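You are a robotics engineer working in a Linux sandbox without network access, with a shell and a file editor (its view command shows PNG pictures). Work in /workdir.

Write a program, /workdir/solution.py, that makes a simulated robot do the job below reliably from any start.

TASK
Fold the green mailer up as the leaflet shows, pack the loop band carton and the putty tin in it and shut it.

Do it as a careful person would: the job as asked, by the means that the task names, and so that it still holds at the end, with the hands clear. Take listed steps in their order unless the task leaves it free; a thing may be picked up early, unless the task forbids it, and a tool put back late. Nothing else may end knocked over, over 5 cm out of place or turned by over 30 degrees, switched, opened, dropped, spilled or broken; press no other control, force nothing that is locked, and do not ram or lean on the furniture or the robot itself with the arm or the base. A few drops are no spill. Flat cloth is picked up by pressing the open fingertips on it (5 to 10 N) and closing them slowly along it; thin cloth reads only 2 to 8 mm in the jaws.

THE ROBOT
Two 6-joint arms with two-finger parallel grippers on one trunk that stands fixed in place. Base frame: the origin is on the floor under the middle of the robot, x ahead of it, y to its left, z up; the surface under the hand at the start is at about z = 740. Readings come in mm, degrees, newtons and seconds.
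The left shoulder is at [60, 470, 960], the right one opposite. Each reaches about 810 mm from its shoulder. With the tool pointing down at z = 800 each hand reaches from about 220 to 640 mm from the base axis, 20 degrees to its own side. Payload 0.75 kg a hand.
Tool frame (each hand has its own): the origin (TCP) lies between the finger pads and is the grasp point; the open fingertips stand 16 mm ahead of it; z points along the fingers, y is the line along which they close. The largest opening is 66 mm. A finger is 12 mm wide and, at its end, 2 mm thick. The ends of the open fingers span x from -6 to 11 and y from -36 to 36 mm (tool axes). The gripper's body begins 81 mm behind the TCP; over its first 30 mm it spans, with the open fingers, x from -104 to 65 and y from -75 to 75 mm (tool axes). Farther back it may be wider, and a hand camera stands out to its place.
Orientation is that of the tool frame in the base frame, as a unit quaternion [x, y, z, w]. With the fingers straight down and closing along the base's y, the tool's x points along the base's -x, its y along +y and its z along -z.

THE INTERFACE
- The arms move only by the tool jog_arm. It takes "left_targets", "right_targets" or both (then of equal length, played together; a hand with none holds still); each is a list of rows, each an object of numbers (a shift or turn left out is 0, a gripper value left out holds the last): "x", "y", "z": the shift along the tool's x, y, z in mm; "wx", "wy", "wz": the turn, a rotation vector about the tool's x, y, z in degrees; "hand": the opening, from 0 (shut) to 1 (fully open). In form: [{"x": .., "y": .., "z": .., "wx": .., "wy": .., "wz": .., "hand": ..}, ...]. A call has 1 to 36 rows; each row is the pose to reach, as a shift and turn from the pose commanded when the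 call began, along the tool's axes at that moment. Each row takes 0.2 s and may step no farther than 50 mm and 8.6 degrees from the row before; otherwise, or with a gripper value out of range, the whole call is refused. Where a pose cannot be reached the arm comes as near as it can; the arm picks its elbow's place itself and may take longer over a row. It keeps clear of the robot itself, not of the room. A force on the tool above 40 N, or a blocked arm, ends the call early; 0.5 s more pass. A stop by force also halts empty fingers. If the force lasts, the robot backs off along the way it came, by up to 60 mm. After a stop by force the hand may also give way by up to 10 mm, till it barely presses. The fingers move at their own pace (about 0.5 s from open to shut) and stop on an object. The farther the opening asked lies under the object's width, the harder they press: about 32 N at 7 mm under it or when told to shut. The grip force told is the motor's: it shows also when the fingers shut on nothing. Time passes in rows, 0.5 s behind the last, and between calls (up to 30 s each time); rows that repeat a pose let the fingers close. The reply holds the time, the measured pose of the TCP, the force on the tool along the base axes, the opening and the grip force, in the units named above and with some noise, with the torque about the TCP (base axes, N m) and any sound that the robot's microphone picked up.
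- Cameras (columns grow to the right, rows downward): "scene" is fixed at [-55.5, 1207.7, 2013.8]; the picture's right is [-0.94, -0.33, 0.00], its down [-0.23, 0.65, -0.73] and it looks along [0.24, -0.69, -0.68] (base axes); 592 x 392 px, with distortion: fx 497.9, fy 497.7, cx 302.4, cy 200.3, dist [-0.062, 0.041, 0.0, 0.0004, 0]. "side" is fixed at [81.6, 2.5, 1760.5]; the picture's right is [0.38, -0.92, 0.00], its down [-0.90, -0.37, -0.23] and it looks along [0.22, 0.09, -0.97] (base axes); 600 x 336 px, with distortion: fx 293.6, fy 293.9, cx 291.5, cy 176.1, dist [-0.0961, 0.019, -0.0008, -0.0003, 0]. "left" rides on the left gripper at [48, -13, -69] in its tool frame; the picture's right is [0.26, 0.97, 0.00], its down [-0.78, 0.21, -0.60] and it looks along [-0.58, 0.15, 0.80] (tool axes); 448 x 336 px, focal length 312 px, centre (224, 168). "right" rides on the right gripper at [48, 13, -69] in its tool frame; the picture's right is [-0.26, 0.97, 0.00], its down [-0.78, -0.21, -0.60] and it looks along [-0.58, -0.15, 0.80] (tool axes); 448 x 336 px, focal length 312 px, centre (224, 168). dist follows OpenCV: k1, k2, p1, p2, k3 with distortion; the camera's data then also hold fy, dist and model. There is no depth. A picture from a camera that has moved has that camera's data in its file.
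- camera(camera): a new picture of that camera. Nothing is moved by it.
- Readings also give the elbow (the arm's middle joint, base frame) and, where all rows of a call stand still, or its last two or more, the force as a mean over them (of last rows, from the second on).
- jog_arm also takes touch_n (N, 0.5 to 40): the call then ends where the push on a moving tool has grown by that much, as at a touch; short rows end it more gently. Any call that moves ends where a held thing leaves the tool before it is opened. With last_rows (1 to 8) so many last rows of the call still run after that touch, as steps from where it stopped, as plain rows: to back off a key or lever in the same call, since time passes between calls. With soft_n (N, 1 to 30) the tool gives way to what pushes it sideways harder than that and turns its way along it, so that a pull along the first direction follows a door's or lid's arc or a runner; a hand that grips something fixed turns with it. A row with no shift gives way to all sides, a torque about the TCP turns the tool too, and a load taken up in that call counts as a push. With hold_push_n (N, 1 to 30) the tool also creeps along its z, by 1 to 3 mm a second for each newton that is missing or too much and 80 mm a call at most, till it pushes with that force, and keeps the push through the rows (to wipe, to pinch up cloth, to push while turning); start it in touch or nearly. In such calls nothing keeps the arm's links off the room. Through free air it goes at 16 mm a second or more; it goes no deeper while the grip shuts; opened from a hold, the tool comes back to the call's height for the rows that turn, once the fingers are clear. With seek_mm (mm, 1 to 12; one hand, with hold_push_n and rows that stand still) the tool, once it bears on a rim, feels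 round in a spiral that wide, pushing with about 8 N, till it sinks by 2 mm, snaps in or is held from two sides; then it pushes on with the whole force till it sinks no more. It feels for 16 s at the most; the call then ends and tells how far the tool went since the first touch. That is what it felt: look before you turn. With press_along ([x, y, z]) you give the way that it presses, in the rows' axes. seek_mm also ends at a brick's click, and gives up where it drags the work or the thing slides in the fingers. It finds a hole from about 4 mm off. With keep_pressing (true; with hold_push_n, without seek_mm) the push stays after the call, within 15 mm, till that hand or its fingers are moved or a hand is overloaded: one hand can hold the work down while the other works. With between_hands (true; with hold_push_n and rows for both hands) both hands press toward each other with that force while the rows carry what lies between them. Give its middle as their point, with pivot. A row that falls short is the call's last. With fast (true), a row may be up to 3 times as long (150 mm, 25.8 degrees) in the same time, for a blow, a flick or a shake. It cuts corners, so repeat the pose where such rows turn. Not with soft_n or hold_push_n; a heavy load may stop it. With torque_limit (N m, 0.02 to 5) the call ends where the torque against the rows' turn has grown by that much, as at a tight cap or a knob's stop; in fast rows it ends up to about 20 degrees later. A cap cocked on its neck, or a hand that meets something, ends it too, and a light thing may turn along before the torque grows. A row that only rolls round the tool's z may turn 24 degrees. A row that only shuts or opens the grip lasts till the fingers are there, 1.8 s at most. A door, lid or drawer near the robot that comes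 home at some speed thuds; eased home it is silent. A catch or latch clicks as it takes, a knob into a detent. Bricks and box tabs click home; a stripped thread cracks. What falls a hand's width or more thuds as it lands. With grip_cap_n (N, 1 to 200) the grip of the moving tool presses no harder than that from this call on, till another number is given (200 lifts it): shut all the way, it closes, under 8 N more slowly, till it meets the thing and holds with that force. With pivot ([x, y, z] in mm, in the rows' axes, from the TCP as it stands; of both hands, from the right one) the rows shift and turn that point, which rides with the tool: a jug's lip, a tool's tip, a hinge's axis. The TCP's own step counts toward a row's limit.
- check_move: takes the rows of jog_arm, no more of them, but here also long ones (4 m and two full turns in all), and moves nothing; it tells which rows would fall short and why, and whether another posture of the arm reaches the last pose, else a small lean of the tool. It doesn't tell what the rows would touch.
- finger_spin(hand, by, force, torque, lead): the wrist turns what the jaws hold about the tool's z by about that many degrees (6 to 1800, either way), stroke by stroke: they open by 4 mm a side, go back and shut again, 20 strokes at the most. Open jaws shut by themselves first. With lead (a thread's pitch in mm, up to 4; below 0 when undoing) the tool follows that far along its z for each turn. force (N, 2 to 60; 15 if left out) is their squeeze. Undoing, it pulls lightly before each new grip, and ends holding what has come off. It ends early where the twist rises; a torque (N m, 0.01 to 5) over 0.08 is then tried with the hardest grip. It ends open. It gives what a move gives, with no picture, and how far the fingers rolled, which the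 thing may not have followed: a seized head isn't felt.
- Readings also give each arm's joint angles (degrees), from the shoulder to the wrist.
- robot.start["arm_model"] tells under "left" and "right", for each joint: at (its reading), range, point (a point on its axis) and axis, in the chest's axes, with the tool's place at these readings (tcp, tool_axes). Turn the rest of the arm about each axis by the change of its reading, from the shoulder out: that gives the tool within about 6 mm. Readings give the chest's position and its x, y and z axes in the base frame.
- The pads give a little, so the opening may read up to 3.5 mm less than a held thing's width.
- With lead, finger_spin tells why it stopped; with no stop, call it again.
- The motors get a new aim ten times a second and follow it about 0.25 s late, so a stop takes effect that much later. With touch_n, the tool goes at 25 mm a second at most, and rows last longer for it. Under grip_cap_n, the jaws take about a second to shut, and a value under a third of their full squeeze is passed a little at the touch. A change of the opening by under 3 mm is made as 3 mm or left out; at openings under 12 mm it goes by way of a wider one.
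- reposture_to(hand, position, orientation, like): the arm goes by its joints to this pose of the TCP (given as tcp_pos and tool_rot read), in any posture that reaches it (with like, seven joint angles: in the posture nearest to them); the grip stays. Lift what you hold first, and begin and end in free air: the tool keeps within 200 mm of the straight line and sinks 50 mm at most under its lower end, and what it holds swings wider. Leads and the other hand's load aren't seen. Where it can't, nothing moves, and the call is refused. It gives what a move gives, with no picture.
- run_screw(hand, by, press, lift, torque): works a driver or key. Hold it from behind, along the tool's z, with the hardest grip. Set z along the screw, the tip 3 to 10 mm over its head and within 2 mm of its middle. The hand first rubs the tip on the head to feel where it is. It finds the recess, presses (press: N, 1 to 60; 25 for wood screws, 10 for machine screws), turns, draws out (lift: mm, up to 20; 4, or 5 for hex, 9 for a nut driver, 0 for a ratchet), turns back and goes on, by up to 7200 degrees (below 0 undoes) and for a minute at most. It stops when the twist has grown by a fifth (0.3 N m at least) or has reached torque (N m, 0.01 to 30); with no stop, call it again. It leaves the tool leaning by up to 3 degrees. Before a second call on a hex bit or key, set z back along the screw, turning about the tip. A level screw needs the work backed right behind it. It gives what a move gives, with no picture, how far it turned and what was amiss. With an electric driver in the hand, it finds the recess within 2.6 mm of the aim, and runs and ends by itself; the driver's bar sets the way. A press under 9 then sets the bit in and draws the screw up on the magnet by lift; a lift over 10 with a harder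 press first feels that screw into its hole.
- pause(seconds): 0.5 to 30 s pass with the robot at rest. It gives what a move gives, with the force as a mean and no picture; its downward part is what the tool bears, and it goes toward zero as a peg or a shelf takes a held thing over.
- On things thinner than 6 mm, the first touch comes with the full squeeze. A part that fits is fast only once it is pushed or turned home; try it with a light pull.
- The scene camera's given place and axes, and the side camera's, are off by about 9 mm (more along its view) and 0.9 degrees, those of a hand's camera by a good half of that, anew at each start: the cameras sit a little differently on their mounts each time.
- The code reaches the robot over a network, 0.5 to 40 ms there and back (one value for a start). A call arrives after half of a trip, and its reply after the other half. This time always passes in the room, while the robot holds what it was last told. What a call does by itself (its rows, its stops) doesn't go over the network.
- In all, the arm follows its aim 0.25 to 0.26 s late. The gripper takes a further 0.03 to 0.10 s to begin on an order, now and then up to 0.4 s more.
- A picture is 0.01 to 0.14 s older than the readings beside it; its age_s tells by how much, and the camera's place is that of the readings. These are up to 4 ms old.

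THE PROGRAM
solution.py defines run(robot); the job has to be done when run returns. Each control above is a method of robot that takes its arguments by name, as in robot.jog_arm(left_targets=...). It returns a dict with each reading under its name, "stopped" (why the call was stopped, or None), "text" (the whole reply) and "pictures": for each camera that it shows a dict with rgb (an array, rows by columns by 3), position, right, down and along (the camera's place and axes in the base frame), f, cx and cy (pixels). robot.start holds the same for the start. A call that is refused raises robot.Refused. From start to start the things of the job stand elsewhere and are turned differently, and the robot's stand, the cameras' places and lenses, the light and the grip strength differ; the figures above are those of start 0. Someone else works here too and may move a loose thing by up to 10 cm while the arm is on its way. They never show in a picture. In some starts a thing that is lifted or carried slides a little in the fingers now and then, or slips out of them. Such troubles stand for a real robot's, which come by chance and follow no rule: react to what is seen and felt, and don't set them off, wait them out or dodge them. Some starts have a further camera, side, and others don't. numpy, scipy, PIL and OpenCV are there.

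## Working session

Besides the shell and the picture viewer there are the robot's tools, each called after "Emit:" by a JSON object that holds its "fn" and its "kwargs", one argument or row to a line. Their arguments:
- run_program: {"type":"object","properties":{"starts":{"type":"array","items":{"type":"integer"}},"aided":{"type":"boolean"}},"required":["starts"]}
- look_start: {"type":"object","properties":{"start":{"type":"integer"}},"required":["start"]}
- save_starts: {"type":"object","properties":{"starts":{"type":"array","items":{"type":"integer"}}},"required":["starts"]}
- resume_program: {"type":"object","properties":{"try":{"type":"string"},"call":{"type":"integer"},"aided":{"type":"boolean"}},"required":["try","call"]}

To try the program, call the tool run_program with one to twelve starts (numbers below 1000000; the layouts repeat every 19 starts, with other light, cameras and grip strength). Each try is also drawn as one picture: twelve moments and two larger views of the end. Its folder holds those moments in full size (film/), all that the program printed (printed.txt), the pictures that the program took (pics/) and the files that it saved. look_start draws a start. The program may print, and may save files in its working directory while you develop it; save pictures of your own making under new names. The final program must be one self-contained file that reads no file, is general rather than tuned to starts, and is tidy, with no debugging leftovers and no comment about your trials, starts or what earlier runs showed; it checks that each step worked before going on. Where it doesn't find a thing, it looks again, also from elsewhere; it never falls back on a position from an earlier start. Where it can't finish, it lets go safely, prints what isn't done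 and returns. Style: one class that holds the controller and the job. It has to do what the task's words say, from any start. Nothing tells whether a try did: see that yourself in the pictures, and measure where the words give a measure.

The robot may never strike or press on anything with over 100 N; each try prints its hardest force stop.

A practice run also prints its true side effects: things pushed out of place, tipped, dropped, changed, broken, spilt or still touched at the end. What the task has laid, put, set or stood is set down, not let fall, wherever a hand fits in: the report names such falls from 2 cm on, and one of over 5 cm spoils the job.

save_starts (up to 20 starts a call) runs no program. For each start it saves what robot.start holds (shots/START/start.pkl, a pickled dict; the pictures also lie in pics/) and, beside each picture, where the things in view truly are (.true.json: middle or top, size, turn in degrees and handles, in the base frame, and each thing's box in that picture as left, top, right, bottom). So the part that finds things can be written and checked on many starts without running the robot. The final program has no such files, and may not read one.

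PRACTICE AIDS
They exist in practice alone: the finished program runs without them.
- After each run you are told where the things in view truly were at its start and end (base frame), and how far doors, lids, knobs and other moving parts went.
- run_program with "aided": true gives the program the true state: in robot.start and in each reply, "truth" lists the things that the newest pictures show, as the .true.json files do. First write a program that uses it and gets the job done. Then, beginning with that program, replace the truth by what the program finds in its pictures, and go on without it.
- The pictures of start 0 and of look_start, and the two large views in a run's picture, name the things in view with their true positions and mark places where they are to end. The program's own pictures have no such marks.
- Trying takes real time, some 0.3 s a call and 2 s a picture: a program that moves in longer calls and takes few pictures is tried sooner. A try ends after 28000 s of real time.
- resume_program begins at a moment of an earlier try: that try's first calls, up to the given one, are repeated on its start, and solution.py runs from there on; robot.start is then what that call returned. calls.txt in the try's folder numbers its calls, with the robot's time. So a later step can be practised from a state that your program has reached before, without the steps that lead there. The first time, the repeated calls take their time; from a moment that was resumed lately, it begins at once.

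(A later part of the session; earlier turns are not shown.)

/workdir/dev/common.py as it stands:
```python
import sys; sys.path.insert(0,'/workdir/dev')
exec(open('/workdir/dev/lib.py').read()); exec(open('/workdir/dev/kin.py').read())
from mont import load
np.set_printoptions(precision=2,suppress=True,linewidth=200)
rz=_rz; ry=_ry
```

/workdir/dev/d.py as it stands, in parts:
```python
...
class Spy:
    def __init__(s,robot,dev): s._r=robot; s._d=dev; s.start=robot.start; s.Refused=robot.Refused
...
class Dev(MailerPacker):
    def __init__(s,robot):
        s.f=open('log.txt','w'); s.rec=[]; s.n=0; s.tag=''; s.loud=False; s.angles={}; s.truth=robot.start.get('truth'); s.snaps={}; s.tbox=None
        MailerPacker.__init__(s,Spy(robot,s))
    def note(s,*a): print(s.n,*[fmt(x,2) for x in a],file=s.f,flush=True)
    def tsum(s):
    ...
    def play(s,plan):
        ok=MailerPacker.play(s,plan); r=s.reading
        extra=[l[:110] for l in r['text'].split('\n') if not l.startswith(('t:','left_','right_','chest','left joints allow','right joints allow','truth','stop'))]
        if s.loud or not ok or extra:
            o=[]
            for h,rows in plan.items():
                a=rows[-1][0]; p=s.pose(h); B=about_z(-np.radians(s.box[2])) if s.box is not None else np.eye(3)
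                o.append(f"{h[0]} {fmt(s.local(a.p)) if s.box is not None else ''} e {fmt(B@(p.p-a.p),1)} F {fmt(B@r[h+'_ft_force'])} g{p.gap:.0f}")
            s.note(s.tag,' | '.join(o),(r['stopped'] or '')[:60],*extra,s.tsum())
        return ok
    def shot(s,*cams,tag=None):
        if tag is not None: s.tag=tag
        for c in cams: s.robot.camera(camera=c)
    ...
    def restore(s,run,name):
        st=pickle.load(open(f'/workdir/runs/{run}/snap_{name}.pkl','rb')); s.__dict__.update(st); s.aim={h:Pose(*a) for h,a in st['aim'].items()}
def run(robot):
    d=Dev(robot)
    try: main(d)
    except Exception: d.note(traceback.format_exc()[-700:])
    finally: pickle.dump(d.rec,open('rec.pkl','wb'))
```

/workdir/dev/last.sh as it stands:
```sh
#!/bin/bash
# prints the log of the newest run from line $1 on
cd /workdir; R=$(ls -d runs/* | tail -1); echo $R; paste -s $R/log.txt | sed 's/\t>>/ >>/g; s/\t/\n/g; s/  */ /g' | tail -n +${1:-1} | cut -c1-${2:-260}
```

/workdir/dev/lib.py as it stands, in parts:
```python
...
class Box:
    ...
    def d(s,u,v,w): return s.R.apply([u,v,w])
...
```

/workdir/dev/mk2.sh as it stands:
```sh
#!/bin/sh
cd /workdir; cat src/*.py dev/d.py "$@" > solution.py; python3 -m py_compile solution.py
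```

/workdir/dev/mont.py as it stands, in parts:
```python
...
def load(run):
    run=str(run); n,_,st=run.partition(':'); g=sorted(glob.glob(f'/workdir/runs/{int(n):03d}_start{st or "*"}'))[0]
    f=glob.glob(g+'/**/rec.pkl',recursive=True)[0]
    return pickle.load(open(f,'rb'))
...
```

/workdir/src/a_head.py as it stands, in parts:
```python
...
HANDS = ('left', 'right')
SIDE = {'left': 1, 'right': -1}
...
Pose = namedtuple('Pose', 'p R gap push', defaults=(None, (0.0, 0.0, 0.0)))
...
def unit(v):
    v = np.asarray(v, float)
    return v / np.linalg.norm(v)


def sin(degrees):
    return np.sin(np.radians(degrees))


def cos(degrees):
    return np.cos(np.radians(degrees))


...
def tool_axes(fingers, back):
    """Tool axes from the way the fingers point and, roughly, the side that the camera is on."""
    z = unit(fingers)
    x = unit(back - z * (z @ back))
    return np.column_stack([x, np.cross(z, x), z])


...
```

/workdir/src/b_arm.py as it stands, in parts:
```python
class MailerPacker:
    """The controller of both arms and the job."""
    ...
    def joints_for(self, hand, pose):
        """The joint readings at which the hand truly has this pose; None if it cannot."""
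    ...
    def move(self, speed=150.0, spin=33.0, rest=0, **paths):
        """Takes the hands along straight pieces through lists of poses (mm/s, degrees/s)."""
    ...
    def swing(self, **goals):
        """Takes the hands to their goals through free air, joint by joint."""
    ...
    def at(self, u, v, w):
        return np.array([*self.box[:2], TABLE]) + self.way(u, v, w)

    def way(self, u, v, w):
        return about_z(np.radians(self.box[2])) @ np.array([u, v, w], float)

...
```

```bash
cd /workdir && dev/last.sh
```

```text
runs/012_start16
5 blank 314.00,8.00,2.00 0.87
22 fingers True
22 traced True 0.16
22 traced True 0.15
22 traced True 0.18
22 traced True 0.20
22 traced True 0.28
22 traced True 0.33
22 traced True 0.35
22 traced True 0.36
39 fingers True
39 traced True 0.33
39 traced True 0.32
39 traced True 0.32
39 traced True 0.34
39 traced True 0.34
39 traced True 0.36
39 traced True 0.38
39 traced True 0.39
39 left 1.05,0.15,0.25,-4.01,-1.38,1.39,-0.12,-0.42,0.51,0.07,-0.24,-0.03,6.79,2.59,-0.37,0.23,-0.07,-0.21
39 right -0.94,0.35,-0.07,3.53,-1.58,-0.42,0.12,0.42,2.43,0.51,0.06,-0.03,-3.86,-3.22,2.35,-0.14,0.10,0.00
39 box 315.31,-6.45,1.64 311.00,-11.00,2.00
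39 SNAP cal
40 table l -20,255,60 e 1.3,-1.2,0.3 F 1,-1,3 g0 @311,-11,741 y2 t0
41 table l -20,255,10 e 0.6,-0.7,0.0 F 1,-1,4 g0 @311,-11,741 y2 t0
42 table l -20,255,0 e -0.5,0.4,0.5 F 0,1,17 g0 @311,-11,741 y2 t0
43 table l -20,255,0 e -0.4,0.4,0.4 F 2,-2,19 g0 @311,-11,741 y2 t0
44 table l -20,255,0 e -0.4,0.4,0.4 F 2,-0,23 g0 @311,-11,741 y2 t0
45 table l -20,255,0 e 1.2,-2.7,1.7 F -2,3,-5 g0 @311,-11,741 y2 t0
46 table l -20,255,60 e -0.8,-1.0,-0.9 F -1,1,-7 g0 @311,-11,741 y2 t0
47 card l -0,130,60 e 0.8,0.4,-0.7 F -6,10,1 g0 @311,-11,741 y2 t0
48 card l -0,130,13 e 0.6,-0.7,0.9 F 3,-1,5 g0 @311,-11,741 y2 t0
49 card l -0,130,3 e -0.7,1.0,0.5 F 1,-1,15 g0 @311,-11,741 y2 t0
50 card l -0,130,3 e -0.6,0.9,0.5 F 1,0,18 g0 @311,-11,741 y2 t0
51 card l -0,130,3 e -0.6,1.0,0.5 F 1,-2,20 g0 @311,-11,741 y2 t0
52 card l -0,130,3 e 1.6,-3.2,2.8 F -2,2,-4 g0 @311,-11,742 y2 t0
53 card l -0,130,60 e 0.8,-0.8,-0.7 F 0,-0,-6 g0 @311,-11,742 y2 t0
54 card l -0,130,60 e 2.7,-0.7,0.1 F 6,-6,-8 g0 @311,-11,742 y2 t0
55 card l -0,130,13 e 1.2,-0.2,1.0 F -4,4,6 g0 @311,-11,742 y2 t0
56 card l -0,130,3 e 2.8,-2.2,4.2 F -3,3,11 g0 @311,-12,741 y2 t0
57 card l -0,130,3 e 3.5,-2.4,3.8 F 2,-0,14 g0 @311,-12,741 y2 t0
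58 card l -0,130,3 e 2.7,-2.0,3.6 F 1,-1,17 g0 @311,-12,741 y2 t0
59 card l -0,130,3 e 4.3,-2.4,4.7 F 3,-1,-6 g0 @311,-12,742 y2 t0
60 card l -0,130,60 e 4.0,-1.6,0.4 F 7,-5,-7 g0 @311,-12,742 y2 t0
61 card l 60,30,60 e -0.6,0.2,-0.2 F -7,8,4 g0 @311,-12,742 y2 t0
62 card l 60,30,13 e -1.4,-0.5,0.5 F -5,6,5 g0 @311,-12,742 y2 t0
63 card l 60,30,3 e 0.0,-0.9,2.9 F -9,12,16 g0 @312,-13,741 y2 t0
64 card l 60,30,3 e 0.1,-0.9,2.9 F -0,3,16 g0 @312,-13,741 y2 t0
65 card l 60,30,3 e 0.1,-0.9,2.8 F -0,2,20 g0 @312,-13,742 y2 t0
66 card l 60,30,3 e 2.9,-4.0,6.1 F -4,5,-2 g0 @312,-13,741 y2 t0
67 card l 60,30,60 e 0.8,-1.9,0.4 F 3,-4,-7 g0 @312,-13,741 y2 t0
68 card l 36,406,240 e 0.9,-0.4,1.8 F 9,-3,0 g66 @312,-13,741 y2 t0
69 table r -20,-255,60 e 1.4,0.4,0.3 F 2,0,4 g0 @312,-13,741 y2 t0
70 table r -20,-255,10 e 0.2,0.1,0.3 F 0,2,4 g0 @312,-13,741 y2 t0
71 table r -20,-255,0 e -1.0,-1.0,1.0 F -3,-3,15 g0 @312,-13,741 y2 t0
72 table r -20,-255,0 e -0.9,-1.1,1.0 F -1,1,23 g0 @312,-13,741 y2 t0
73 table r -20,-255,0 e -0.9,-1.2,1.0 F -1,-1,24 g0 @312,-13,741 y2 t0
74 table r -20,-255,0 e 2.5,1.9,2.4 F -2,-3,-3 g0 @312,-13,741 y2 t0
75 table r -20,-255,60 e 0.5,0.6,-2.0 F -1,-0,-6 g0 @312,-13,741 y2 t0
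76 card r 0,-130,60 e -0.1,0.8,0.3 F -6,-8,2 g0 @312,-13,741 y2 t0
77 card r 0,-130,13 e 0.9,0.9,0.2 F 2,1,4 g0 @312,-13,741 y2 t0
78 card r 0,-130,3 e -1.4,-1.0,0.4 F -2,-2,11 g0 @312,-13,741 y2 t0
79 card r 0,-130,3 e -1.3,-1.0,0.4 F 1,0,17 g0 @312,-13,741 y2 t0
80 card r 0,-130,3 e -1.2,-1.0,0.4 F 2,1,20 g0 @312,-13,741 y2 t0
81 card r 0,-130,3 e 2.3,4.2,4.0 F -1,-2,-5 g0 @312,-13,741 y2 t0
82 card r 0,-130,60 e -0.4,1.7,1.0 F 1,0,-7 g0 @312,-13,741 y2 t0
83 card r 0,-130,60 e 1.0,0.8,1.0 F 7,5,-7 g0 @312,-13,741 y2 t0
84 card r 0,-130,13 e -0.3,0.3,0.9 F -6,-4,4 g0 @312,-13,741 y2 t0
85 card r 0,-130,3 e 2.7,2.5,4.1 F -5,-3,13 g0 @313,-13,741 y2 t0
86 card r 0,-130,3 e 2.6,2.5,4.0 F 1,1,14 g0 @313,-13,741 y2 t0
87 card r 0,-130,3 e 2.5,2.2,3.9 F 1,0,18 g0 @313,-13,741 y2 t0
88 card r 0,-130,3 e 2.3,2.7,4.2 F -1,-2,-4 g0 @313,-13,742 y2 t0
89 card r 0,-130,60 e -0.7,-0.2,0.2 F 7,4,-9 g0 @313,-13,742 y2 t0
90 card r 60,-30,60 e -0.3,1.6,1.1 F -6,-8,2 g0 @313,-13,742 y2 t0
91 card r 60,-30,13 e -1.1,1.2,1.6 F -7,-6,4 g0 @313,-13,742 y2 t0
92 card r 60,-30,3 e -0.2,1.6,3.1 F -1,-3,12 g0 @314,-11,741 y2 t0
93 card r 60,-30,3 e -0.1,1.6,3.0 F 1,0,16 g0 @314,-11,741 y2 t0
94 card r 60,-30,3 e -0.2,1.5,2.9 F 2,0,18 g0 @314,-11,741 y2 t0
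95 card r 60,-30,3 e 0.4,2.4,3.4 F -1,-2,-5 g0 @314,-11,741 y2 t0
96 card r 60,-30,60 e -1.5,1.6,-2.6 F -0,1,-7 g0 @314,-11,741 y2 t0
97 card r 13,-394,240 e 2.0,1.0,2.0 F 9,2,-0 g66 @314,-11,741 y2 t0
```

```bash
cd /workdir
cat > dev/e7.py <<'E'
def finger(d,uvw,f,inward,gap,push=(0,0,0),cam=1):
    """pose with the outer finger's inner tip edge at uvw; inward = way toward the other finger"""
    z=unit(d.way(*f)); y=d.way(*inward); y=unit(y-z*(y@z)); R=tool_axes(z,cam*np.cross(y,z))
    return Pose(d.at(*uvw)+y*gap/2,R,gap,d.way(*push))
def main(d):
    d.restore('012_start16','cal'); d.loud=True
    Rr=tool_axes(d.way(0,.45,-.9),d.way(-1,0,0))
    def L(th,r,e,F,w=0,gap=66):
        return finger(d,(0,98.3+r*cos(th),r*sin(th)+w),(0,-cos(e),-sin(e)),(0,-1,1),gap,(0,-F*cos(th),-F*sin(th)))
    a=L(0,138,70,0,40); d.note(a.R[:,0],np.degrees(d.joints_for('left',a)))
    d.swing(left=a,right=Pose(d.at(0,-20,50),Rr,0))
    d.shot('left','side')
    d.move(left=L(0,136,70,0,8),right=Pose(d.at(0,-20,12),Rr,0),speed=60)
    hold=Pose(d.at(0,-20,4),Rr,0,d.way(0,0,-14))
    d.move(left=L(0,135,70,0,.3),right=hold,speed=20,rest=1)
    d.move(left=L(0,130.2,70,3,.3),right=hold._replace(push=d.way(0,3,-14)),speed=10,rest=1)
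    d.shot('left')
    hold=hold._replace(push=d.way(0,7,-14))
    d.move(left=[L(0,130.2,70,8,.3)]+[L(t,130,70-t*.6,8) for t in (3,6,10,15)],right=hold,speed=40)
    d.shot('left','side')
    d.move(left=[L(t,130,70-t*.6,8) for t in (20,25,30)],right=hold,speed=40)
    d.shot('left','side')
E
dev/mk2.sh dev/e7.py
```

```text
(no output)
```

Emit:
{"fn": "resume_program", "kwargs": {
  "try": "012_start16",
  "call": 39,
  "aided": true
}}

```text
start 16: the program crashed; ended at 55 s after 0 calls; force stops 0; side effects: none; picture: runs/013_start16/film.png
truly, at the start (base frame, mm): green mailer middle [311.0, -11.0, 741.0], turned -88.0 degrees; loop band carton middle [234.0, 358.0, 749.0], turned -5.0 degrees; green mailer inside top [315.0, -11.0, 743.0], turned -88.0 degrees; putty tin middle [430.0, -255.0, 749.0], turned 87.0 degrees; green mailer right outer wall middle [314.0, -141.0, 741.0], turned to 0.0 degrees (shut 90.0, open 0.0); green mailer right back ear middle [406.0, -131.0, 741.0], turned to 0.0 degrees (shut 90.0, open 0.0); green mailer right wall top middle [315.0, -176.0, 741.0], turned to 0.0 degrees (shut 90.0, open 0.0); green mailer back wall middle [404.0, -8.0, 741.0], turned to -0.0 degrees (shut 90.0, open 0.0); green mailer right inner wall middle [316.0, -210.0, 741.0], turned to 0.0 degrees (shut 90.0, open 0.0); green mailer right front ear middle [222.0, -136.0, 741.0], turned to -0.0 degrees (shut 90.0, open 0.0); green mailer front wall middle [218.0, -13.0, 741.0], turned to 0.0 degrees (shut 90.0, open 0.0); green mailer left outer wall middle [307.0, 119.0, 741.0], turned to 0.0 degrees (shut 90.0, open 0.0); green mailer left wall top middle [306.0, 154.0, 741.0], turned to 0.0 degrees (shut 90.0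, open 0.0); green mailer left back ear middle [399.0, 114.0, 741.0], turned to 0.0 degrees (shut 90.0, open 0.0); green mailer left inner wall middle [305.0, 188.0, 741.0], turned to 0.0 degrees (shut 90.0, open 0.0); green mailer right lid wing middle [499.0, -116.0, 741.0], turned to 0.0 degrees (shut 90.0, open 0.0)
truly, at the end (base frame, mm): green mailer middle [311.0, -11.0, 741.0], turned -88.0 degrees; loop band carton middle [234.0, 358.0, 749.0], turned -5.0 degrees; green mailer inside top [315.0, -11.0, 743.0], turned -88.0 degrees; putty tin middle [430.0, -255.0, 749.0], turned 87.0 degrees; thumb nut middle [400.0, 425.0, 747.0], turned 180.0 degrees; thumb nut middle [400.0, 485.0, 747.0], turned 180.0 degrees; thumb nut middle [460.0, 425.0, 747.0], turned 180.0 degrees; thumb nut middle [460.0, 485.0, 747.0], turned 180.0 degrees; cover rail middle [430.0, 554.0, 744.0], turned 0.0 degrees; green mailer right inner wall middle [316.0, -210.0, 741.0], turned to 0.0 degrees (shut 90.0, open 0.0); green mailer left inner wall middle [305.0, 188.0, 741.0], turned to 0.0 degrees (shut 90.0, open 0.0); cover rail middle [430.0, 610.0, 744.0], turned 0.0 degrees; green mailer right wall top middle [315.0, -176.0, 741.0], turned to 0.0 degrees (shut 90.0, open 0.0); green mailer left wall top middle [306.0, 154.0, 741.0], turned to 0.0 degrees (shut 90.0, open 0.0); green mailer right outer wall middle [314.0, -141.0, 741.0], turned to 0.0 degrees (shut 90.0, open 0.0); green mailer right back ear middle [406.0, -131.0, 741.0], turned to 0.0 degrees (shut 90.0, open 0.0)
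truly, parts that move: green mailer right outer wall turns from 90 (shut) to 0 (open) degrees: 0 at the start, 0 to 0 on the way, 0 at the end; green mailer right back ear turns from 90 (shut) to 0 (open) degrees: 0 at the start, 0 to 0 on the way, 0 at the end; green mailer right wall top turns from 90 (shut) to 0 (open) degrees: 0 at the start, 0 to 0 on the way, 0 at the end; green mailer back wall turns from 90 (shut) to 0 (open) degrees: -0 at the start, -0 to -0 on the way, -0 at the end; green mailer right inner wall turns from 90 (shut) to 0 (open) degrees: 0 at the start, 0 to 0 on the way, 0 at the end; green mailer right front ear turns from 90 (shut) to 0 (open) degrees: -0 at the start, -0 to -0 on the way, -0 at the end; green mailer front wall turns from 90 (shut) to 0 (open) degrees: 0 at the start, 0 to 0 on the way, 0 at the end; green mailer left outer wall turns from 90 (shut) to 0 (open) degrees: 0 at the start, 0 to 0 on the way, 0 at the end
Traceback (most recent call last):
  File "solution.py", line 596, in run
    d=Dev(robot)
  File "solution.py", line 559, in __init__
    MailerPacker.__init__(s,Spy(robot,s))
    ~~~~~~~~~~~~~~~~~~~~~^^^^^^^^^^^^^^^^
  File "solution.py", line 204, in __init__
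    place, axes = camera_pose(robot.start['pictures'][hand])
                              ~~~~~~~~~~~~~~~~~~~~~~~^^^^^^
KeyError: 'left'
```

```bash
cd /workdir && dev/last.sh
```

```text
runs/013_start16
```

```bash
cd /workdir && python3 - <<'E'
p='/workdir/dev/d.py'; s=open(p).read()
s=s.replace("        MailerPacker.__init__(s,Spy(robot,s))","        if 'arm_model' in robot.start and len(robot.start.get('pictures',{}))>2: MailerPacker.__init__(s,Spy(robot,s))\n        else: s.robot=Spy(robot,s); s.reading=robot.start")
open(p,'w').write(s)
E
dev/mk2.sh dev/e7.py
```

```text
(no output)
```

Emit:
{"fn": "resume_program", "kwargs": {
  "try": "012_start16",
  "call": 39,
  "aided": true
}}

```text
start 16: the program ran to its end; ended at 62 s after 3 calls; force stops 0; side effects: none; picture: runs/014_start16/film.png
truly, at the start (base frame, mm): green mailer middle [311.0, -11.0, 741.0], turned -88.0 degrees; loop band carton middle [234.0, 358.0, 749.0], turned -5.0 degrees; green mailer inside top [315.0, -11.0, 743.0], turned -88.0 degrees; putty tin middle [430.0, -255.0, 749.0], turned 87.0 degrees; green mailer right outer wall middle [314.0, -141.0, 741.0], turned to 0.0 degrees (shut 90.0, open 0.0); green mailer right back ear middle [406.0, -131.0, 741.0], turned to 0.0 degrees (shut 90.0, open 0.0); green mailer right wall top middle [315.0, -176.0, 741.0], turned to 0.0 degrees (shut 90.0, open 0.0); green mailer back wall middle [404.0, -8.0, 741.0], turned to -0.0 degrees (shut 90.0, open 0.0); green mailer right inner wall middle [316.0, -210.0, 741.0], turned to 0.0 degrees (shut 90.0, open 0.0); green mailer right front ear middle [222.0, -136.0, 741.0], turned to -0.0 degrees (shut 90.0, open 0.0); green mailer front wall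 middle [218.0, -13.0, 741.0], turned to 0.0 degrees (shut 90.0, open 0.0); green mailer left outer wall middle [307.0, 119.0, 741.0], turned to 0.0 degrees (shut 90.0, open 0.0); green mailer left wall top middle [306.0, 154.0, 741.0], turned to 0.0 degrees (shut 90.0, open 0.0); green mailer left back ear middle [399.0, 114.0, 741.0], turned to 0.0 degrees (shut 90.0, open 0.0); green mailer left inner wall middle [305.0, 188.0, 741.0], turned to 0.0 degrees (shut 90.0, open 0.0); green mailer right lid wing middle [499.0, -116.0, 741.0], turned to 0.0 degrees (shut 90.0, open 0.0)
truly, at the end (base frame, mm): green mailer middle [311.0, -11.0, 741.0], turned -88.0 degrees; loop band carton middle [234.0, 358.0, 749.0], turned -5.0 degrees; green mailer inside top [315.0, -11.0, 743.0], turned -88.0 degrees; putty tin middle [430.0, -255.0, 749.0], turned 87.0 degrees; green mailer left inner wall middle [305.0, 188.0, 741.0], turned to 0.0 degrees (shut 90.0, open 0.0); green mailer left wall top middle [306.0, 154.0, 741.0], turned to 0.0 degrees (shut 90.0, open 0.0); green mailer left outer wall middle [307.0, 119.0, 741.0], turned to 0.0 degrees (shut 90.0, open 0.0); green mailer back wall middle [404.0, -8.0, 741.0], turned to -0.0 degrees (shut 90.0, open 0.0); green mailer front wall middle [218.0, -13.0, 741.0], turned to 0.0 degrees (shut 90.0, open 0.0); green mailer right outer wall middle [314.0, -141.0, 741.0], turned to 0.0 degrees (shut 90.0, open 0.0); green mailer left front ear middle [216.0, 109.0, 741.0], turned to -0.0 degrees (shut 90.0, open 0.0); green mailer left back ear middle [399.0, 114.0, 741.0], turned to 0.0 degrees (shut 90.0, open 0.0); green mailer right front ear middle [222.0, -136.0, 741.0], turned to -0.0 degrees (shut 90.0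, open 0.0); green mailer right wall top middle [315.0, -176.0, 741.0], turned to 0.0 degrees (shut 90.0, open 0.0); green mailer right inner wall middle [316.0, -210.0, 741.0], turned to 0.0 degrees (shut 90.0, open 0.0); green mailer lid middle [495.0, -6.0, 741.0], turned to -0.0 degrees (shut 90.0, open 0.0)
truly, parts that move: green mailer right outer wall turns from 90 (shut) to 0 (open) degrees: 0 at the start, 0 to 0 on the way, 0 at the end; green mailer right back ear turns from 90 (shut) to 0 (open) degrees: 0 at the start, 0 to 0 on the way, 0 at the end; green mailer right wall top turns from 90 (shut) to 0 (open) degrees: 0 at the start, 0 to 0 on the way, 0 at the end; green mailer back wall turns from 90 (shut) to 0 (open) degrees: -0 at the start, -0 to -0 on the way, -0 at the end; green mailer right inner wall turns from 90 (shut) to 0 (open) degrees: 0 at the start, 0 to 0 on the way, 0 at the end; green mailer right front ear turns from 90 (shut) to 0 (open) degrees: -0 at the start, -0 to -0 on the way, -0 at the end; green mailer front wall turns from 90 (shut) to 0 (open) degrees: 0 at the start, 0 to 0 on the way, 0 at the end; green mailer left outer wall turns from 90 (shut) to 0 (open) degrees: 0 at the start, 0 to 0 on the way, 0 at the end
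```

```bash
cd /workdir && dev/last.sh; tail -3 runs/012_start16/calls.txt | cut -c1-200; sed -n 38,41p runs/012_start16/calls.txt | cut -c1-100
```

```text
runs/014_start16
39 1.00,0.03,-0.00 37.90,14.85,128.39,38.74,28.88,-170.54
40 l -0,205,51 e 0.9,0.3,0.4 F 3,-1,5 g66 | r 0,-20,50 e 0.0,-0.1,0.5 F -6,-7,4 g0 @311,-11,741 y2 t0
41 cam left @311,-11,741 y2 t0
42 cam side @311,-11,741 y2 t0
42 Traceback (most recent call last):
 File "solution.py", line 598, in run
 try: main(d)
 ~~~~^^^
 File "solution.py", line 613, in main
 d.move(left=L(0,136,70,0,8),right=Pose(d.at(0,-20,12),Rr,0),speed=60)
 ~~~~~~^^^^^^^^^^^^^^^^^^^^^^^^^^^^^^^^^^^^^^^^^^^^^^^^^^^^^^^^^^^^^^^
 File "solution.py", line 307, in move
 plan[hand] = self.motor_rows(hand, rows[hand] + rows[hand][-1:] * rest)
 ~~~~~~~~~~~~~~~^^^^^^^^^^^^^^^^^^^^^^^^^^^^^^^^^^^^^^^^^^^
 File "solution.py", line 322, in motor_rows
 raise Failed(f'the {hand} hand cannot reach {np.round(pose.p).tolist()}')
<run_path>.Failed: the left hand cannot reach [309.0, 198.0, 775.0]

95 140.9 s jog_arm
96 141.8 s jog_arm
97 145.9 s jog_arm
38 52.1 s camera
39 55.2 s jog_arm
40 61.4 s jog_arm
41 62.9 s jog_arm
```

```bash
cd /workdir && sed -i 's/push=(0,0,0),cam=1/push=(0,0,0),cam=-1/' dev/e7.py && cat >> dev/e7.py <<'E'
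    d.move(left=[L(t,130,70-t*.6,8) for t in (35,40,45)],right=hold,speed=40)
    d.shot('left','side')
    d.move(left=L(45,150,70-45*.6,0),right=hold,speed=40)
    d.shot('left','side')
E
dev/mk2.sh dev/e7.py
```

```text
(no output)
```

Emit:
{"fn": "resume_program", "kwargs": {
  "try": "012_start16",
  "call": 39,
  "aided": true
}}

```text
start 16: the program ran to its end; ended at 69 s after 19 calls; force stops 0; side effects: pack box is still touched; picture: runs/015_start16/film.png
truly, at the start (base frame, mm): green mailer middle [311.0, -11.0, 741.0], turned -88.0 degrees; loop band carton middle [234.0, 358.0, 749.0], turned -5.0 degrees; green mailer inside top [315.0, -11.0, 743.0], turned -88.0 degrees; putty tin middle [430.0, -255.0, 749.0], turned 87.0 degrees; green mailer right outer wall middle [314.0, -141.0, 741.0], turned to 0.0 degrees (shut 90.0, open 0.0); green mailer right back ear middle [406.0, -131.0, 741.0], turned to 0.0 degrees (shut 90.0, open 0.0); green mailer right wall top middle [315.0, -176.0, 741.0], turned to 0.0 degrees (shut 90.0, open 0.0); green mailer back wall middle [404.0, -8.0, 741.0], turned to -0.0 degrees (shut 90.0, open 0.0); green mailer right inner wall middle [316.0, -210.0, 741.0], turned to 0.0 degrees (shut 90.0, open 0.0); green mailer right front ear middle [222.0, -136.0, 741.0], turned to -0.0 degrees (shut 90.0, open 0.0); green mailer front wall middle [218.0, -13.0, 741.0], turned to 0.0 degrees (shut 90.0, open 0.0); green mailer left outer wall middle [307.0, 119.0, 741.0], turned to 0.0 degrees (shut 90.0, open 0.0); green mailer left wall top middle [306.0, 154.0, 741.0], turned to 0.0 degrees (shut 90.0, open 0.0); green mailer left back ear middle [399.0, 114.0, 741.0], turned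 to 0.0 degrees (shut 90.0, open 0.0); green mailer left inner wall middle [305.0, 188.0, 741.0], turned to 0.0 degrees (shut 90.0, open 0.0); green mailer right lid wing middle [499.0, -116.0, 741.0], turned to 0.0 degrees (shut 90.0, open 0.0)
truly, at the end (base frame, mm): green mailer middle [312.0, -14.0, 741.0], turned -88.0 degrees; loop band carton middle [234.0, 358.0, 749.0], turned -5.0 degrees; green mailer inside top [316.0, -13.0, 743.0], turned -88.0 degrees; putty tin middle [430.0, -255.0, 749.0], turned 87.0 degrees; green mailer back wall middle [405.0, -11.0, 741.0], turned to -0.0 degrees (shut 90.0, open 0.0); green mailer front wall middle [219.0, -16.0, 742.0], turned to 0.1 degrees (shut 90.0, open 0.0); green mailer right outer wall middle [316.0, -143.0, 742.0], turned to 0.0 degrees (shut 90.0, open 0.0); green mailer right back ear middle [407.0, -133.0, 742.0], turned to 0.0 degrees (shut 90.0, open 0.0); green mailer left inner wall middle [307.0, 186.0, 743.0], turned to 0.3 degrees (shut 90.0, open 0.0); green mailer right front ear middle [224.0, -138.0, 742.0], turned to 0.0 degrees (shut 90.0, open 0.0); green mailer right wall top middle [316.0, -178.0, 742.0], turned to -0.0 degrees (shut 90.0, open 0.0); green mailer left wall top middle [308.0, 151.0, 742.0], turned to 0.4 degrees (shut 90.0, open 0.0); green mailer left outer wall middle [309.0, 116.0, 742.0], turned to 0.6 degrees (shut 90.0, open 0.0); green mailer left back ear middle [401.0, 111.0, 742.0], turned to 0.0 degrees (shut 90.0, open 0.0); green mailer left front ear middle [217.0, 106.0, 742.0], turned to 0.0 degrees (shut 90.0, open 0.0); green mailer right inner wall middle [317.0, -213.0, 742.0], turned to -0.0 degrees (shut 90.0, open 0.0)
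truly, parts that move: green mailer right outer wall turns from 90 (shut) to 0 (open) degrees: 0 at the start, 0 to 0 on the way, 0 at the end; green mailer right back ear turns from 90 (shut) to 0 (open) degrees: 0 at the start, 0 to 0 on the way, 0 at the end; green mailer right wall top turns from 90 (shut) to 0 (open) degrees: 0 at the start, 0 to 0 on the way, -0 at the end; green mailer back wall turns from 90 (shut) to 0 (open) degrees: -0 at the start, -0 to -0 on the way, -0 at the end; green mailer right inner wall turns from 90 (shut) to 0 (open) degrees: 0 at the start, 0 to 0 on the way, -0 at the end; green mailer right front ear turns from 90 (shut) to 0 (open) degrees: -0 at the start, -0 to -0 on the way, 0 at the end; green mailer front wall turns from 90 (shut) to 0 (open) degrees: 0 at the start, 0 to 0.1 on the way, 0.1 at the end; green mailer left outer wall turns from 90 (shut) to 0 (open) degrees: 0 at the start, 0 to 0.6 on the way, 0.6 at the end
```

```bash
cd /workdir && dev/last.sh; python3 dev/mont.py 15 cam=left c=3
```

```text
runs/015_start16
39 -1.00,-0.03,0.00 36.99,15.60,127.07,38.25,29.65,9.18
40 l -0,205,51 e 1.3,-0.6,-0.8 F 3,-1,5 g66 | r 0,-20,50 e 0.2,-0.8,-0.2 F -6,-8,3 g0 @311,-11,741 y2 t0
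41 cam left @311,-11,741 y2 t0
42 cam side @311,-11,741 y2 t0
43 l -0,203,19 e 1.0,-0.7,-0.2 F 1,0,5 g66 | r 0,-20,12 e 1.3,-0.5,-0.8 F -6,-7,5 g0 @311,-11,741 y2 t0
44 l -0,202,12 e 0.1,1.0,1.0 F -6,7,14 g66 | r 0,-20,4 e 0.3,-1.6,-0.4 F -3,-6,20 g0 @311,-10,741 y2 t0
45 l -0,197,12 e 0.7,5.5,0.9 F -14,18,19 g66 | r 0,-20,4 e 0.4,-1.6,-0.5 F -5,-9,14 g0 @311,-10,741 y2 t0
46 cam left @311,-10,741 y2 t0
47 l 0,195,50 e 0.5,-4.3,2.1 F 8,-6,-8 g66 | r 0,-20,4 e 0.8,0.5,-0.3 F -3,-6,6 g0 @312,-14,741 y2 t0 LOW:0.6
48 cam left @312,-14,741 y2 t0 LOW:0.6
49 cam side @312,-14,741 y2 t0 LOW:0.6
50 l -0,185,85 e 0.4,-3.3,0.7 F 9,-7,-6 g66 | r 0,-20,4 e 0.8,0.9,-0.3 F -3,-6,5 g0 @312,-14,741 y2 t0 LOW:0.6
51 cam left @312,-14,741 y2 t0 LOW:0.6
52 cam side @312,-14,741 y2 t0 LOW:0.6
53 l 0,168,116 e -1.2,-1.0,-1.3 F 7,-6,-5 g66 | r 0,-20,4 e 0.9,1.4,-0.1 F -3,-5,5 g0 @312,-14,741 y2 t0 LOW:0.6
54 cam left @312,-14,741 y2 t0 LOW:0.6
55 cam side @312,-14,741 y2 t0 LOW:0.6
56 l -0,182,130 e 0.9,-1.4,1.1 F 7,-6,-5 g66 | r 0,-20,4 e 1.0,1.5,-0.2 F -3,-5,5 g0 @312,-14,741 y2 t0 LOW:0.6
57 cam left @312,-14,741 y2 t0 LOW:0.6
58 cam side @312,-14,741 y2 t0 LOW:0.6
(672, 1344, 3)
```

```bash
cd /workdir && python3 - <<'E'
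p='/workdir/dev/d.py'; s=open(p).read()
s=s.replace("        if s.loud or not ok","        s.rec[-1]['cmd']=dict(s.command); s.rec[-1]['aim']={h:tuple(a) for h,a in s.aim.items()}\n        if s.loud or not ok")
s=s.replace("def run(robot):",'''def finger(d,uvw,f,inward,gap,push=(0,0,0),cam=-1):
    """pose with the outer finger's inner tip edge at uvw; inward = way toward the other finger"""
    z=unit(d.way(*f)); y=d.way(*inward); y=unit(y-z*(y@z)); R=tool_axes(z,cam*np.cross(y,z))
    return Pose(d.at(*uvw)+y*gap/2,R,gap,d.way(*push))
def run(robot):''')
open(p,'w').write(s)
E
cat > dev/e8.py <<'E'
def main(d):
    d.restore('012_start16','cal'); d.loud=True
    Rr=tool_axes(d.way(0,.45,-.9),d.way(-1,0,0))
    def L(th,r,e,F,w=0,gap=66,dn=0):
        return finger(d,(0,98.3+r*cos(th),r*sin(th)+w),(0,-cos(e),-sin(e)),(0,-1,1),gap,(0,-F*cos(th),-F*sin(th)-dn))
    e=75; r0=135
    d.swing(left=L(0,138,e,0,40),right=Pose(d.at(0,-20,50),Rr,0))
    d.shot('side')
    d.move(left=L(0,r0,e,0,8),right=Pose(d.at(0,-20,12),Rr,0),speed=60)
    hold=Pose(d.at(0,-20,4),Rr,0,d.way(0,0,-18))
    d.move(left=L(0,r0,e,0,1,dn=3),right=hold,speed=20,rest=1)
    hold=hold._replace(p=d.at(0,-15,4),push=d.way(0,14,-18))
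    d.move(right=hold,speed=8,rest=2)
    d.shot('left')
    d.move(left=L(0,r0,e,12,1,dn=3),speed=8,rest=1)
    d.move(left=[L(0,r0,e,14,1)]+[L(t,r0,e-t*.6,14) for t in (1,3,6,10,15)],speed=40)
    d.shot('left','side')
    d.move(left=[L(t,r0,e-t*.6,10) for t in (20,25,30)],speed=40)
    d.shot('left','side')
    d.move(left=[L(t,r0-3,e-t*.6,6) for t in (35,40,45)],speed=40)
    d.shot('left','side')
    d.move(left=L(45,165,e-45*.6,0),speed=40)
    d.shot('left','side')
    d.move(right=Pose(d.at(0,-20,100),Rr,0),left=L(45,220,70,0))
    d.loud=False
    for uv,f in (((-30,275),(0,0,-1)),((120,200),(.3,-.5,-.8))):
      for h in HANDS:
        s=SIDE[h]; R=tool_axes(d.way(f[0],f[1]*s,f[2]),d.way(-1,0,0)); u,v=uv[0],uv[1]*s-(0 if s>0 or uv[0]<0 else -10); u+=0 if s>0 or uv[0]<0 else 70
        d.tag=''; d.swing(**{h:Pose(d.at(u,v,60),R,0)}); d.move(**{h:Pose(d.at(u,v,0),R,0,-22*Z)},speed=30)
        for F in ((0,0,-22),(10,0,-22),(-10,0,-22),(0,10,-22),(0,-10,-22),(0,0,-34),(7,7,-30),(0,0,-22)):
            d.tag='stiff'+h; d.move(**{h:Pose(d.at(u,v,0),R,0,np.array(F,float))},rest=3)
        d.tag=''; d.move(**{h:Pose(d.at(u,v,150),R,0)})
E
dev/mk2.sh dev/e8.py
```

```text
(no output)
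```

Emit:
{"fn": "resume_program", "kwargs": {
  "try": "012_start16",
  "call": 39,
  "aided": true
}}

```text
start 16: the program ran to its end; ended at 140 s after 64 calls; force stops 13, the hardest at 55 N; side effects: none; picture: runs/016_start16/film.png
truly, at the start (base frame, mm): green mailer middle [311.0, -11.0, 741.0], turned -88.0 degrees; loop band carton middle [234.0, 358.0, 749.0], turned -5.0 degrees; green mailer inside top [315.0, -11.0, 743.0], turned -88.0 degrees; putty tin middle [430.0, -255.0, 749.0], turned 87.0 degrees; green mailer right outer wall middle [314.0, -141.0, 741.0], turned to 0.0 degrees (shut 90.0, open 0.0); green mailer right back ear middle [406.0, -131.0, 741.0], turned to 0.0 degrees (shut 90.0, open 0.0); green mailer right wall top middle [315.0, -176.0, 741.0], turned to 0.0 degrees (shut 90.0, open 0.0); green mailer back wall middle [404.0, -8.0, 741.0], turned to -0.0 degrees (shut 90.0, open 0.0); green mailer right inner wall middle [316.0, -210.0, 741.0], turned to 0.0 degrees (shut 90.0, open 0.0); green mailer right front ear middle [222.0, -136.0, 741.0], turned to -0.0 degrees (shut 90.0, open 0.0); green mailer front wall middle [218.0, -13.0, 741.0], turned to 0.0 degrees (shut 90.0, open 0.0); green mailer left outer wall middle [307.0, 119.0, 741.0], turned to 0.0 degrees (shut 90.0, open 0.0); green mailer left wall top middle [306.0, 154.0, 741.0], turned to 0.0 degrees (shut 90.0, open 0.0); green mailer left back ear middle [399.0, 114.0, 741.0], turned to 0.0 degrees (shut 90.0, open 0.0); green mailer left inner wall middle [305.0, 188.0, 741.0], turned to 0.0 degrees (shut 90.0, open 0.0); green mailer right lid wing middle [499.0, -116.0, 741.0], turned to 0.0 degrees (shut 90.0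, open 0.0)
truly, at the end (base frame, mm): green mailer middle [314.0, -6.0, 741.0], turned -89.0 degrees; loop band carton middle [234.0, 358.0, 749.0], turned -5.0 degrees; green mailer inside top [318.0, -6.0, 743.0], turned -89.0 degrees; putty tin middle [430.0, -255.0, 749.0], turned 87.0 degrees; green mailer left back ear middle [404.0, 118.0, 742.0], turned to 0.0 degrees (shut 90.0, open 0.0); green mailer right lid wing middle [500.0, -114.0, 742.0], turned to 0.0 degrees (shut 90.0, open 0.0); green mailer left inner wall middle [311.0, 193.0, 742.0], turned to -0.2 degrees (shut 90.0, open 0.0); green mailer left lid wing middle [497.0, 107.0, 741.0], turned to -0.0 degrees (shut 90.0, open 0.0); green mailer left wall top middle [311.0, 159.0, 742.0], turned to -0.3 degrees (shut 90.0, open 0.0); green mailer right back ear middle [407.0, -127.0, 742.0], turned to 0.0 degrees (shut 90.0, open 0.0); green mailer left outer wall middle [312.0, 124.0, 742.0], turned to 0.4 degrees (shut 90.0, open 0.0); green mailer right inner wall middle [316.0, -205.0, 742.0], turned to -0.0 degrees (shut 90.0, open 0.0); green mailer right wall top middle [316.0, -171.0, 742.0], turned to -0.0 degrees (shut 90.0, open 0.0); green mailer lid middle [498.0, -4.0, 741.0], turned to 0.0 degrees (shut 90.0, open 0.0); green mailer right outer wall middle [315.0, -136.0, 742.0], turned to 0.3 degrees (shut 90.0, open 0.0); green mailer back wall middle [407.0, -5.0, 741.0], turned to 0.0 degrees (shut 90.0, open 0.0)
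truly, parts that move: green mailer right outer wall turns from 90 (shut) to 0 (open) degrees: 0 at the start, 0 to 0.3 on the way, 0.3 at the end; green mailer right back ear turns from 90 (shut) to 0 (open) degrees: 0 at the start, 0 to 0 on the way, 0 at the end; green mailer right wall top turns from 90 (shut) to 0 (open) degrees: 0 at the start, 0 to 0 on the way, -0 at the end; green mailer back wall turns from 90 (shut) to 0 (open) degrees: -0 at the start, -0 to -0 on the way, 0 at the end; green mailer right inner wall turns from 90 (shut) to 0 (open) degrees: 0 at the start, 0 to 0 on the way, -0 at the end; green mailer right front ear turns from 90 (shut) to 0 (open) degrees: -0 at the start, -0 to -0 on the way, 0 at the end; green mailer front wall turns from 90 (shut) to 0 (open) degrees: 0 at the start, 0 to 0.1 on the way, 0.1 at the end; green mailer left outer wall turns from 90 (shut) to 0 (open) degrees: 0 at the start, 0 to 7.3 on the way, 0.4 at the end
```

```bash
cd /workdir && dev/last.sh; python3 dev/mont.py 16 cam=left c=3
```

```text
runs/016_start16
40 l -0,204,49 e 1.2,-0.8,-1.0 F 3,-1,5 g66 | r 0,-20,50 e 0.3,-0.4,-0.6 F -6,-7,4 g0 @311,-11,741 y2 t0
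41 cam side @311,-11,741 y2 t0
42 l -0,201,17 e 0.4,0.6,-0.6 F -2,2,5 g66 | r 0,-20,12 e 1.1,-0.9,-0.8 F -4,-7,5 g0 @311,-11,741 y2 t0
43 l -0,201,10 e 0.6,0.0,0.1 F 2,0,12 g66 | r 0,-20,4 e -0.3,-2.2,-0.6 F -3,-5,25 g0 @311,-11,741 y2 t0
44 r -0,-15,4 e 2.0,-1.2,-0.7 F -7,-14,16 g0 @313,-6,741 y1 t0
45 cam left @313,-6,741 y1 t0
46 l -0,201,10 e 2.9,-0.6,1.4 F -1,7,-1 g66 @314,-6,741 y1 t0
47 l -0,199,48 e 3.9,-2.3,1.9 F 9,-2,-4 g66 @314,-7,741 y1 t0 LIW:8.5 LOW:7.3 LWT:9
48 cam left @314,-7,741 y1 t0 LIW:8.5 LOW:7.3 LWT:9
49 cam side @314,-7,741 y1 t0 LIW:8.5 LOW:7.3 LWT:9
50 l 0,188,85 e 0.6,-4.3,0.4 F 7,-6,-5 g66 @314,-6,741 y1 t0
51 cam left @314,-6,741 y1 t0
52 cam side @314,-6,741 y1 t0
53 l -0,167,115 e -1.4,-0.9,-1.4 F 6,-4,-5 g66 @314,-6,741 y1 t0
54 cam left @314,-6,741 y1 t0
55 cam side @314,-6,741 y1 t0
56 l -0,190,139 e 1.1,-1.8,1.1 F 8,-5,-4 g66 @314,-6,741 y1 t0
57 cam left @314,-6,741 y1 t0
58 cam side @314,-6,741 y1 t0
59 r 0,-20,100 e 0.4,0.8,-0.8 F -0,1,-8 g0 | l -0,223,167 e 0.4,-1.5,1.4 F 1,-0,-7 g66 @314,-6,741 y1 t0
72 r -30,-275,0 e -5.9,-7.2,1.5 F -4,-4,2 g0 stopped in row 10 (right hand): the force on the tool passed @314,-6,741 y1 t0
83 l 120,200,0 e -6.9,8.1,5.1 F 0,-1,2 g0 stopped in row 10 (left hand): the force on the tool passed @314,-6,741 y1 t0
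84 stiffleft l 120,200,0 e -6.8,9.0,3.1 F -1,0,2 g0 stopped in row 3 (left hand): the force on the tool passed i @314,-6,741 y1 t0
85 stiffleft l 120,200,0 e -4.9,7.7,3.0 F 2,-1,-0 g0 stopped in row 3 (left hand): the force on the tool passed i @314,-6,741 y1 t0
86 stiffleft l 120,200,0 e -4.8,7.7,2.8 F -0,1,5 g0 stopped in row 3 (left hand): the force on the tool passed i @314,-6,741 y1 t0
87 stiffleft l 120,200,0 e -4.0,7.5,3.1 F -0,1,4 g0 stopped in row 3 (left hand): the force on the tool passed i @314,-6,741 y1 t0
88 stiffleft l 120,200,0 e -3.4,7.2,3.3 F -4,2,3 g0 stopped in row 3 (left hand): the force on the tool passed i @314,-6,741 y1 t0
89 stiffleft l 120,200,0 e -2.7,6.9,2.9 F -1,2,4 g0 stopped in row 3 (left hand): the force on the tool passed i @314,-6,741 y1 t0
90 stiffleft l 120,200,0 e -2.4,6.7,3.0 F 1,1,4 g0 stopped in row 3 (left hand): the force on the tool passed i @314,-6,741 y1 t0
91 stiffleft l 120,200,0 e -1.6,6.5,3.2 F 1,-1,2 g0 stopped in row 4 (left hand): the force on the tool passed i @314,-6,741 y1 t0
94 r 190,-190,0 e -9.0,-3.9,2.4 F -4,-1,3 g0 stopped in row 10 (right hand): the force on the tool passed @314,-6,741 y1 t0
95 stiffright r 190,-190,0 e -7.3,-3.2,2.5 F 1,1,1 g0 stopped in row 3 (right hand): the force on the tool passed @314,-6,741 y1 t0
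96 stiffright r 190,-190,0 e -2.4,-2.9,2.7 F -2,1,2 g0 stopped in row 3 (right hand): the force on the tool passed @314,-6,741 y1 t0
(672, 1344, 3)
```

```bash
cd /workdir && cat > dev/fit10.py <<'E'
from common import *
rec=load('16')
for h in HANDS:
    S=[r for r in rec if r['tag']=='stiff'+h and not r['reply']['stopped']][:8]
    for r in S:
        s=r['reply']; print(h,r['aim'][h][3],s[h+'_mean force'],np.array(s[h+'_tcp_pos'])-S[0]['reply'][h+'_tcp_pos'],r['cmd'][h][0]-s[h+'_tcp_pos'])
E
python3 dev/fit10.py
cat > dev/e9.py <<'E'
def main(d):
    d.restore('012_start16','cal'); d.loud=True
    Rr=tool_axes(d.way(.1,.55,-.83),d.way(-1,0,0))
    def L(th,r,e,F,w=0,gap=66,dn=0):
        return finger(d,(87,95+r*cos(th),r*sin(th)+w+1.5*(1-cos(th))),(0,-cos(e),-sin(e)),(0,-1,1),gap,(0,-F*cos(th),-F*sin(th)-dn))
    e=75; r0=61
    d.swing(left=L(0,r0,e,0,40),right=Pose(d.at(87,-40,50),Rr,0))
    d.move(left=L(0,r0,e,0,8),right=Pose(d.at(87,-40,12),Rr,0),speed=60)
    hold=Pose(d.at(87,-40,4),Rr,0,d.way(0,0,-14))
    d.move(left=L(0,r0,e,0,1,dn=2),right=hold,speed=20,rest=1)
    hold=hold._replace(p=d.at(87,-35,4),push=d.way(0,10,-16))
    d.move(right=hold,speed=8,rest=2)
    d.shot('left')
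    d.move(left=[L(0,r0,e,12,1,dn=2)]*2+[L(0,r0,e,14,1)]+[L(t,r0,e-t*.5,14) for t in (2,6,12,20,30)],speed=40)
    d.shot('left')
    d.move(left=[L(t,r0-(t-30)/12,e-t*.5,12) for t in (40,50,60)],speed=40)
    d.shot('left')
    d.move(left=[L(t,r0-(t-30)/12,e-t*.5,12) for t in (70,80)],speed=40)
    d.shot('left')
    d.move(left=L(80,80,e-40,0),speed=40)
    d.shot('left')
    d.reading=d.robot.pause(seconds=10); d.note(d.tsum())
    a=d.angles.get('LBE',0)
    if a<15: return
    def P(th,r): return finger(d,(87,95+r*cos(th)+1.5*sin(th),1.5+r*sin(th)-1.5*cos(th)),(0,-cos(30),-sin(30)),(0,-1,1),66)
    hold=hold._replace(push=d.way(0,2,-14)); d.move(right=hold)
    d.move(left=[P(80,80),P(a-15,80),P(a-15,45)],speed=60)
    for th in (70,90,110,130,150):
        if th<a+5: continue
        b=d.angles['LBE']
        d.move(left=[P(t,45) for t in np.arange(b-15,th+1,5)],speed=40,rest=1)
        d.move(left=[P(t,45) for t in np.arange(th,th-50,-5)],speed=40,rest=1)
    d.shot('left','side')
    d.reading=d.robot.pause(seconds=30); d.note(d.tsum())
E
dev/mk2.sh dev/e9.py
```

```text
left [  0.   0. -22.] [-3.53, 4.44, 35.87] [0. 0. 0.] [-0.91  0.5  -6.32]
left [ 10.   0. -22.] [-15.74, 11.06, 22.86] [-0.1 -0.4  0. ] [15.25 -7.72  3.09]
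left [-10.   0. -22.] [4.51, -0.44, 29.65] [0.  0.2 0. ] [-10.72   4.98  -8.83]
left [  0.  10. -22.] [-1.14, -2.13, 26.61] [0.  0.1 0. ] [-3.14  7.52 -7.65]
left [  0. -10. -22.] [-7.98, 10.39, 15.69] [-0.2 -0.4  0.1] [ 10.29 -12.88   4.14]
left [  0.   0. -34.] [-2.12, 0.67, 30.99] [0.1 0.  0. ] [-4.51  5.27 -9.46]
left [  7.   7. -30.] [-9.21, 3.12, 24.09] [ 0.1 -0.2  0. ] [ 4.52  2.54 -3.61]
left [  0.   0. -22.] [-7.9, 7.43, 15.09] [-0.1 -0.4  0.1] [ 5.22 -4.95  1.37]
right [  0.   0. -22.] [-6.5, -8.57, 35.65] [0. 0. 0.] [-1.28  2.96 -6.77]
right [ 10.   0. -22.] [-8.88, -6.84, 11.29] [12.5 11.2  2.2] [2.64 0.06 0.74]
right [-10.   0. -22.] [10.36, 2.66, 11.33] [7.3 8.2 0.1] [-18.03 -10.31  -9.46]
right [  0.  10. -22.] [1.82, 0.9, -5.72] [ 7.1 15.3  0.7] [3.11 1.15 2.88]
right [  0. -10. -22.] [4.51, 9.02, 13.69] [ 5.3 11.1  0.1] [-10.71 -17.51  -8.93]
right [  0.   0. -34.] [-3.02, -1.41, 20.83] [ 5.4 11.1  0. ] [-5.93 -7.45 -8.56]
right [  7.   7. -30.] [-3.08, -1.51, 2.72] [ 7.9 13.5  0.2] [4.85 1.78 2.58]
right [  0.   0. -22.] [5.78, 4.92, -0.67] [ 5.4 10.4 -0.1] [-4.04 -5.78 -0.44]
```

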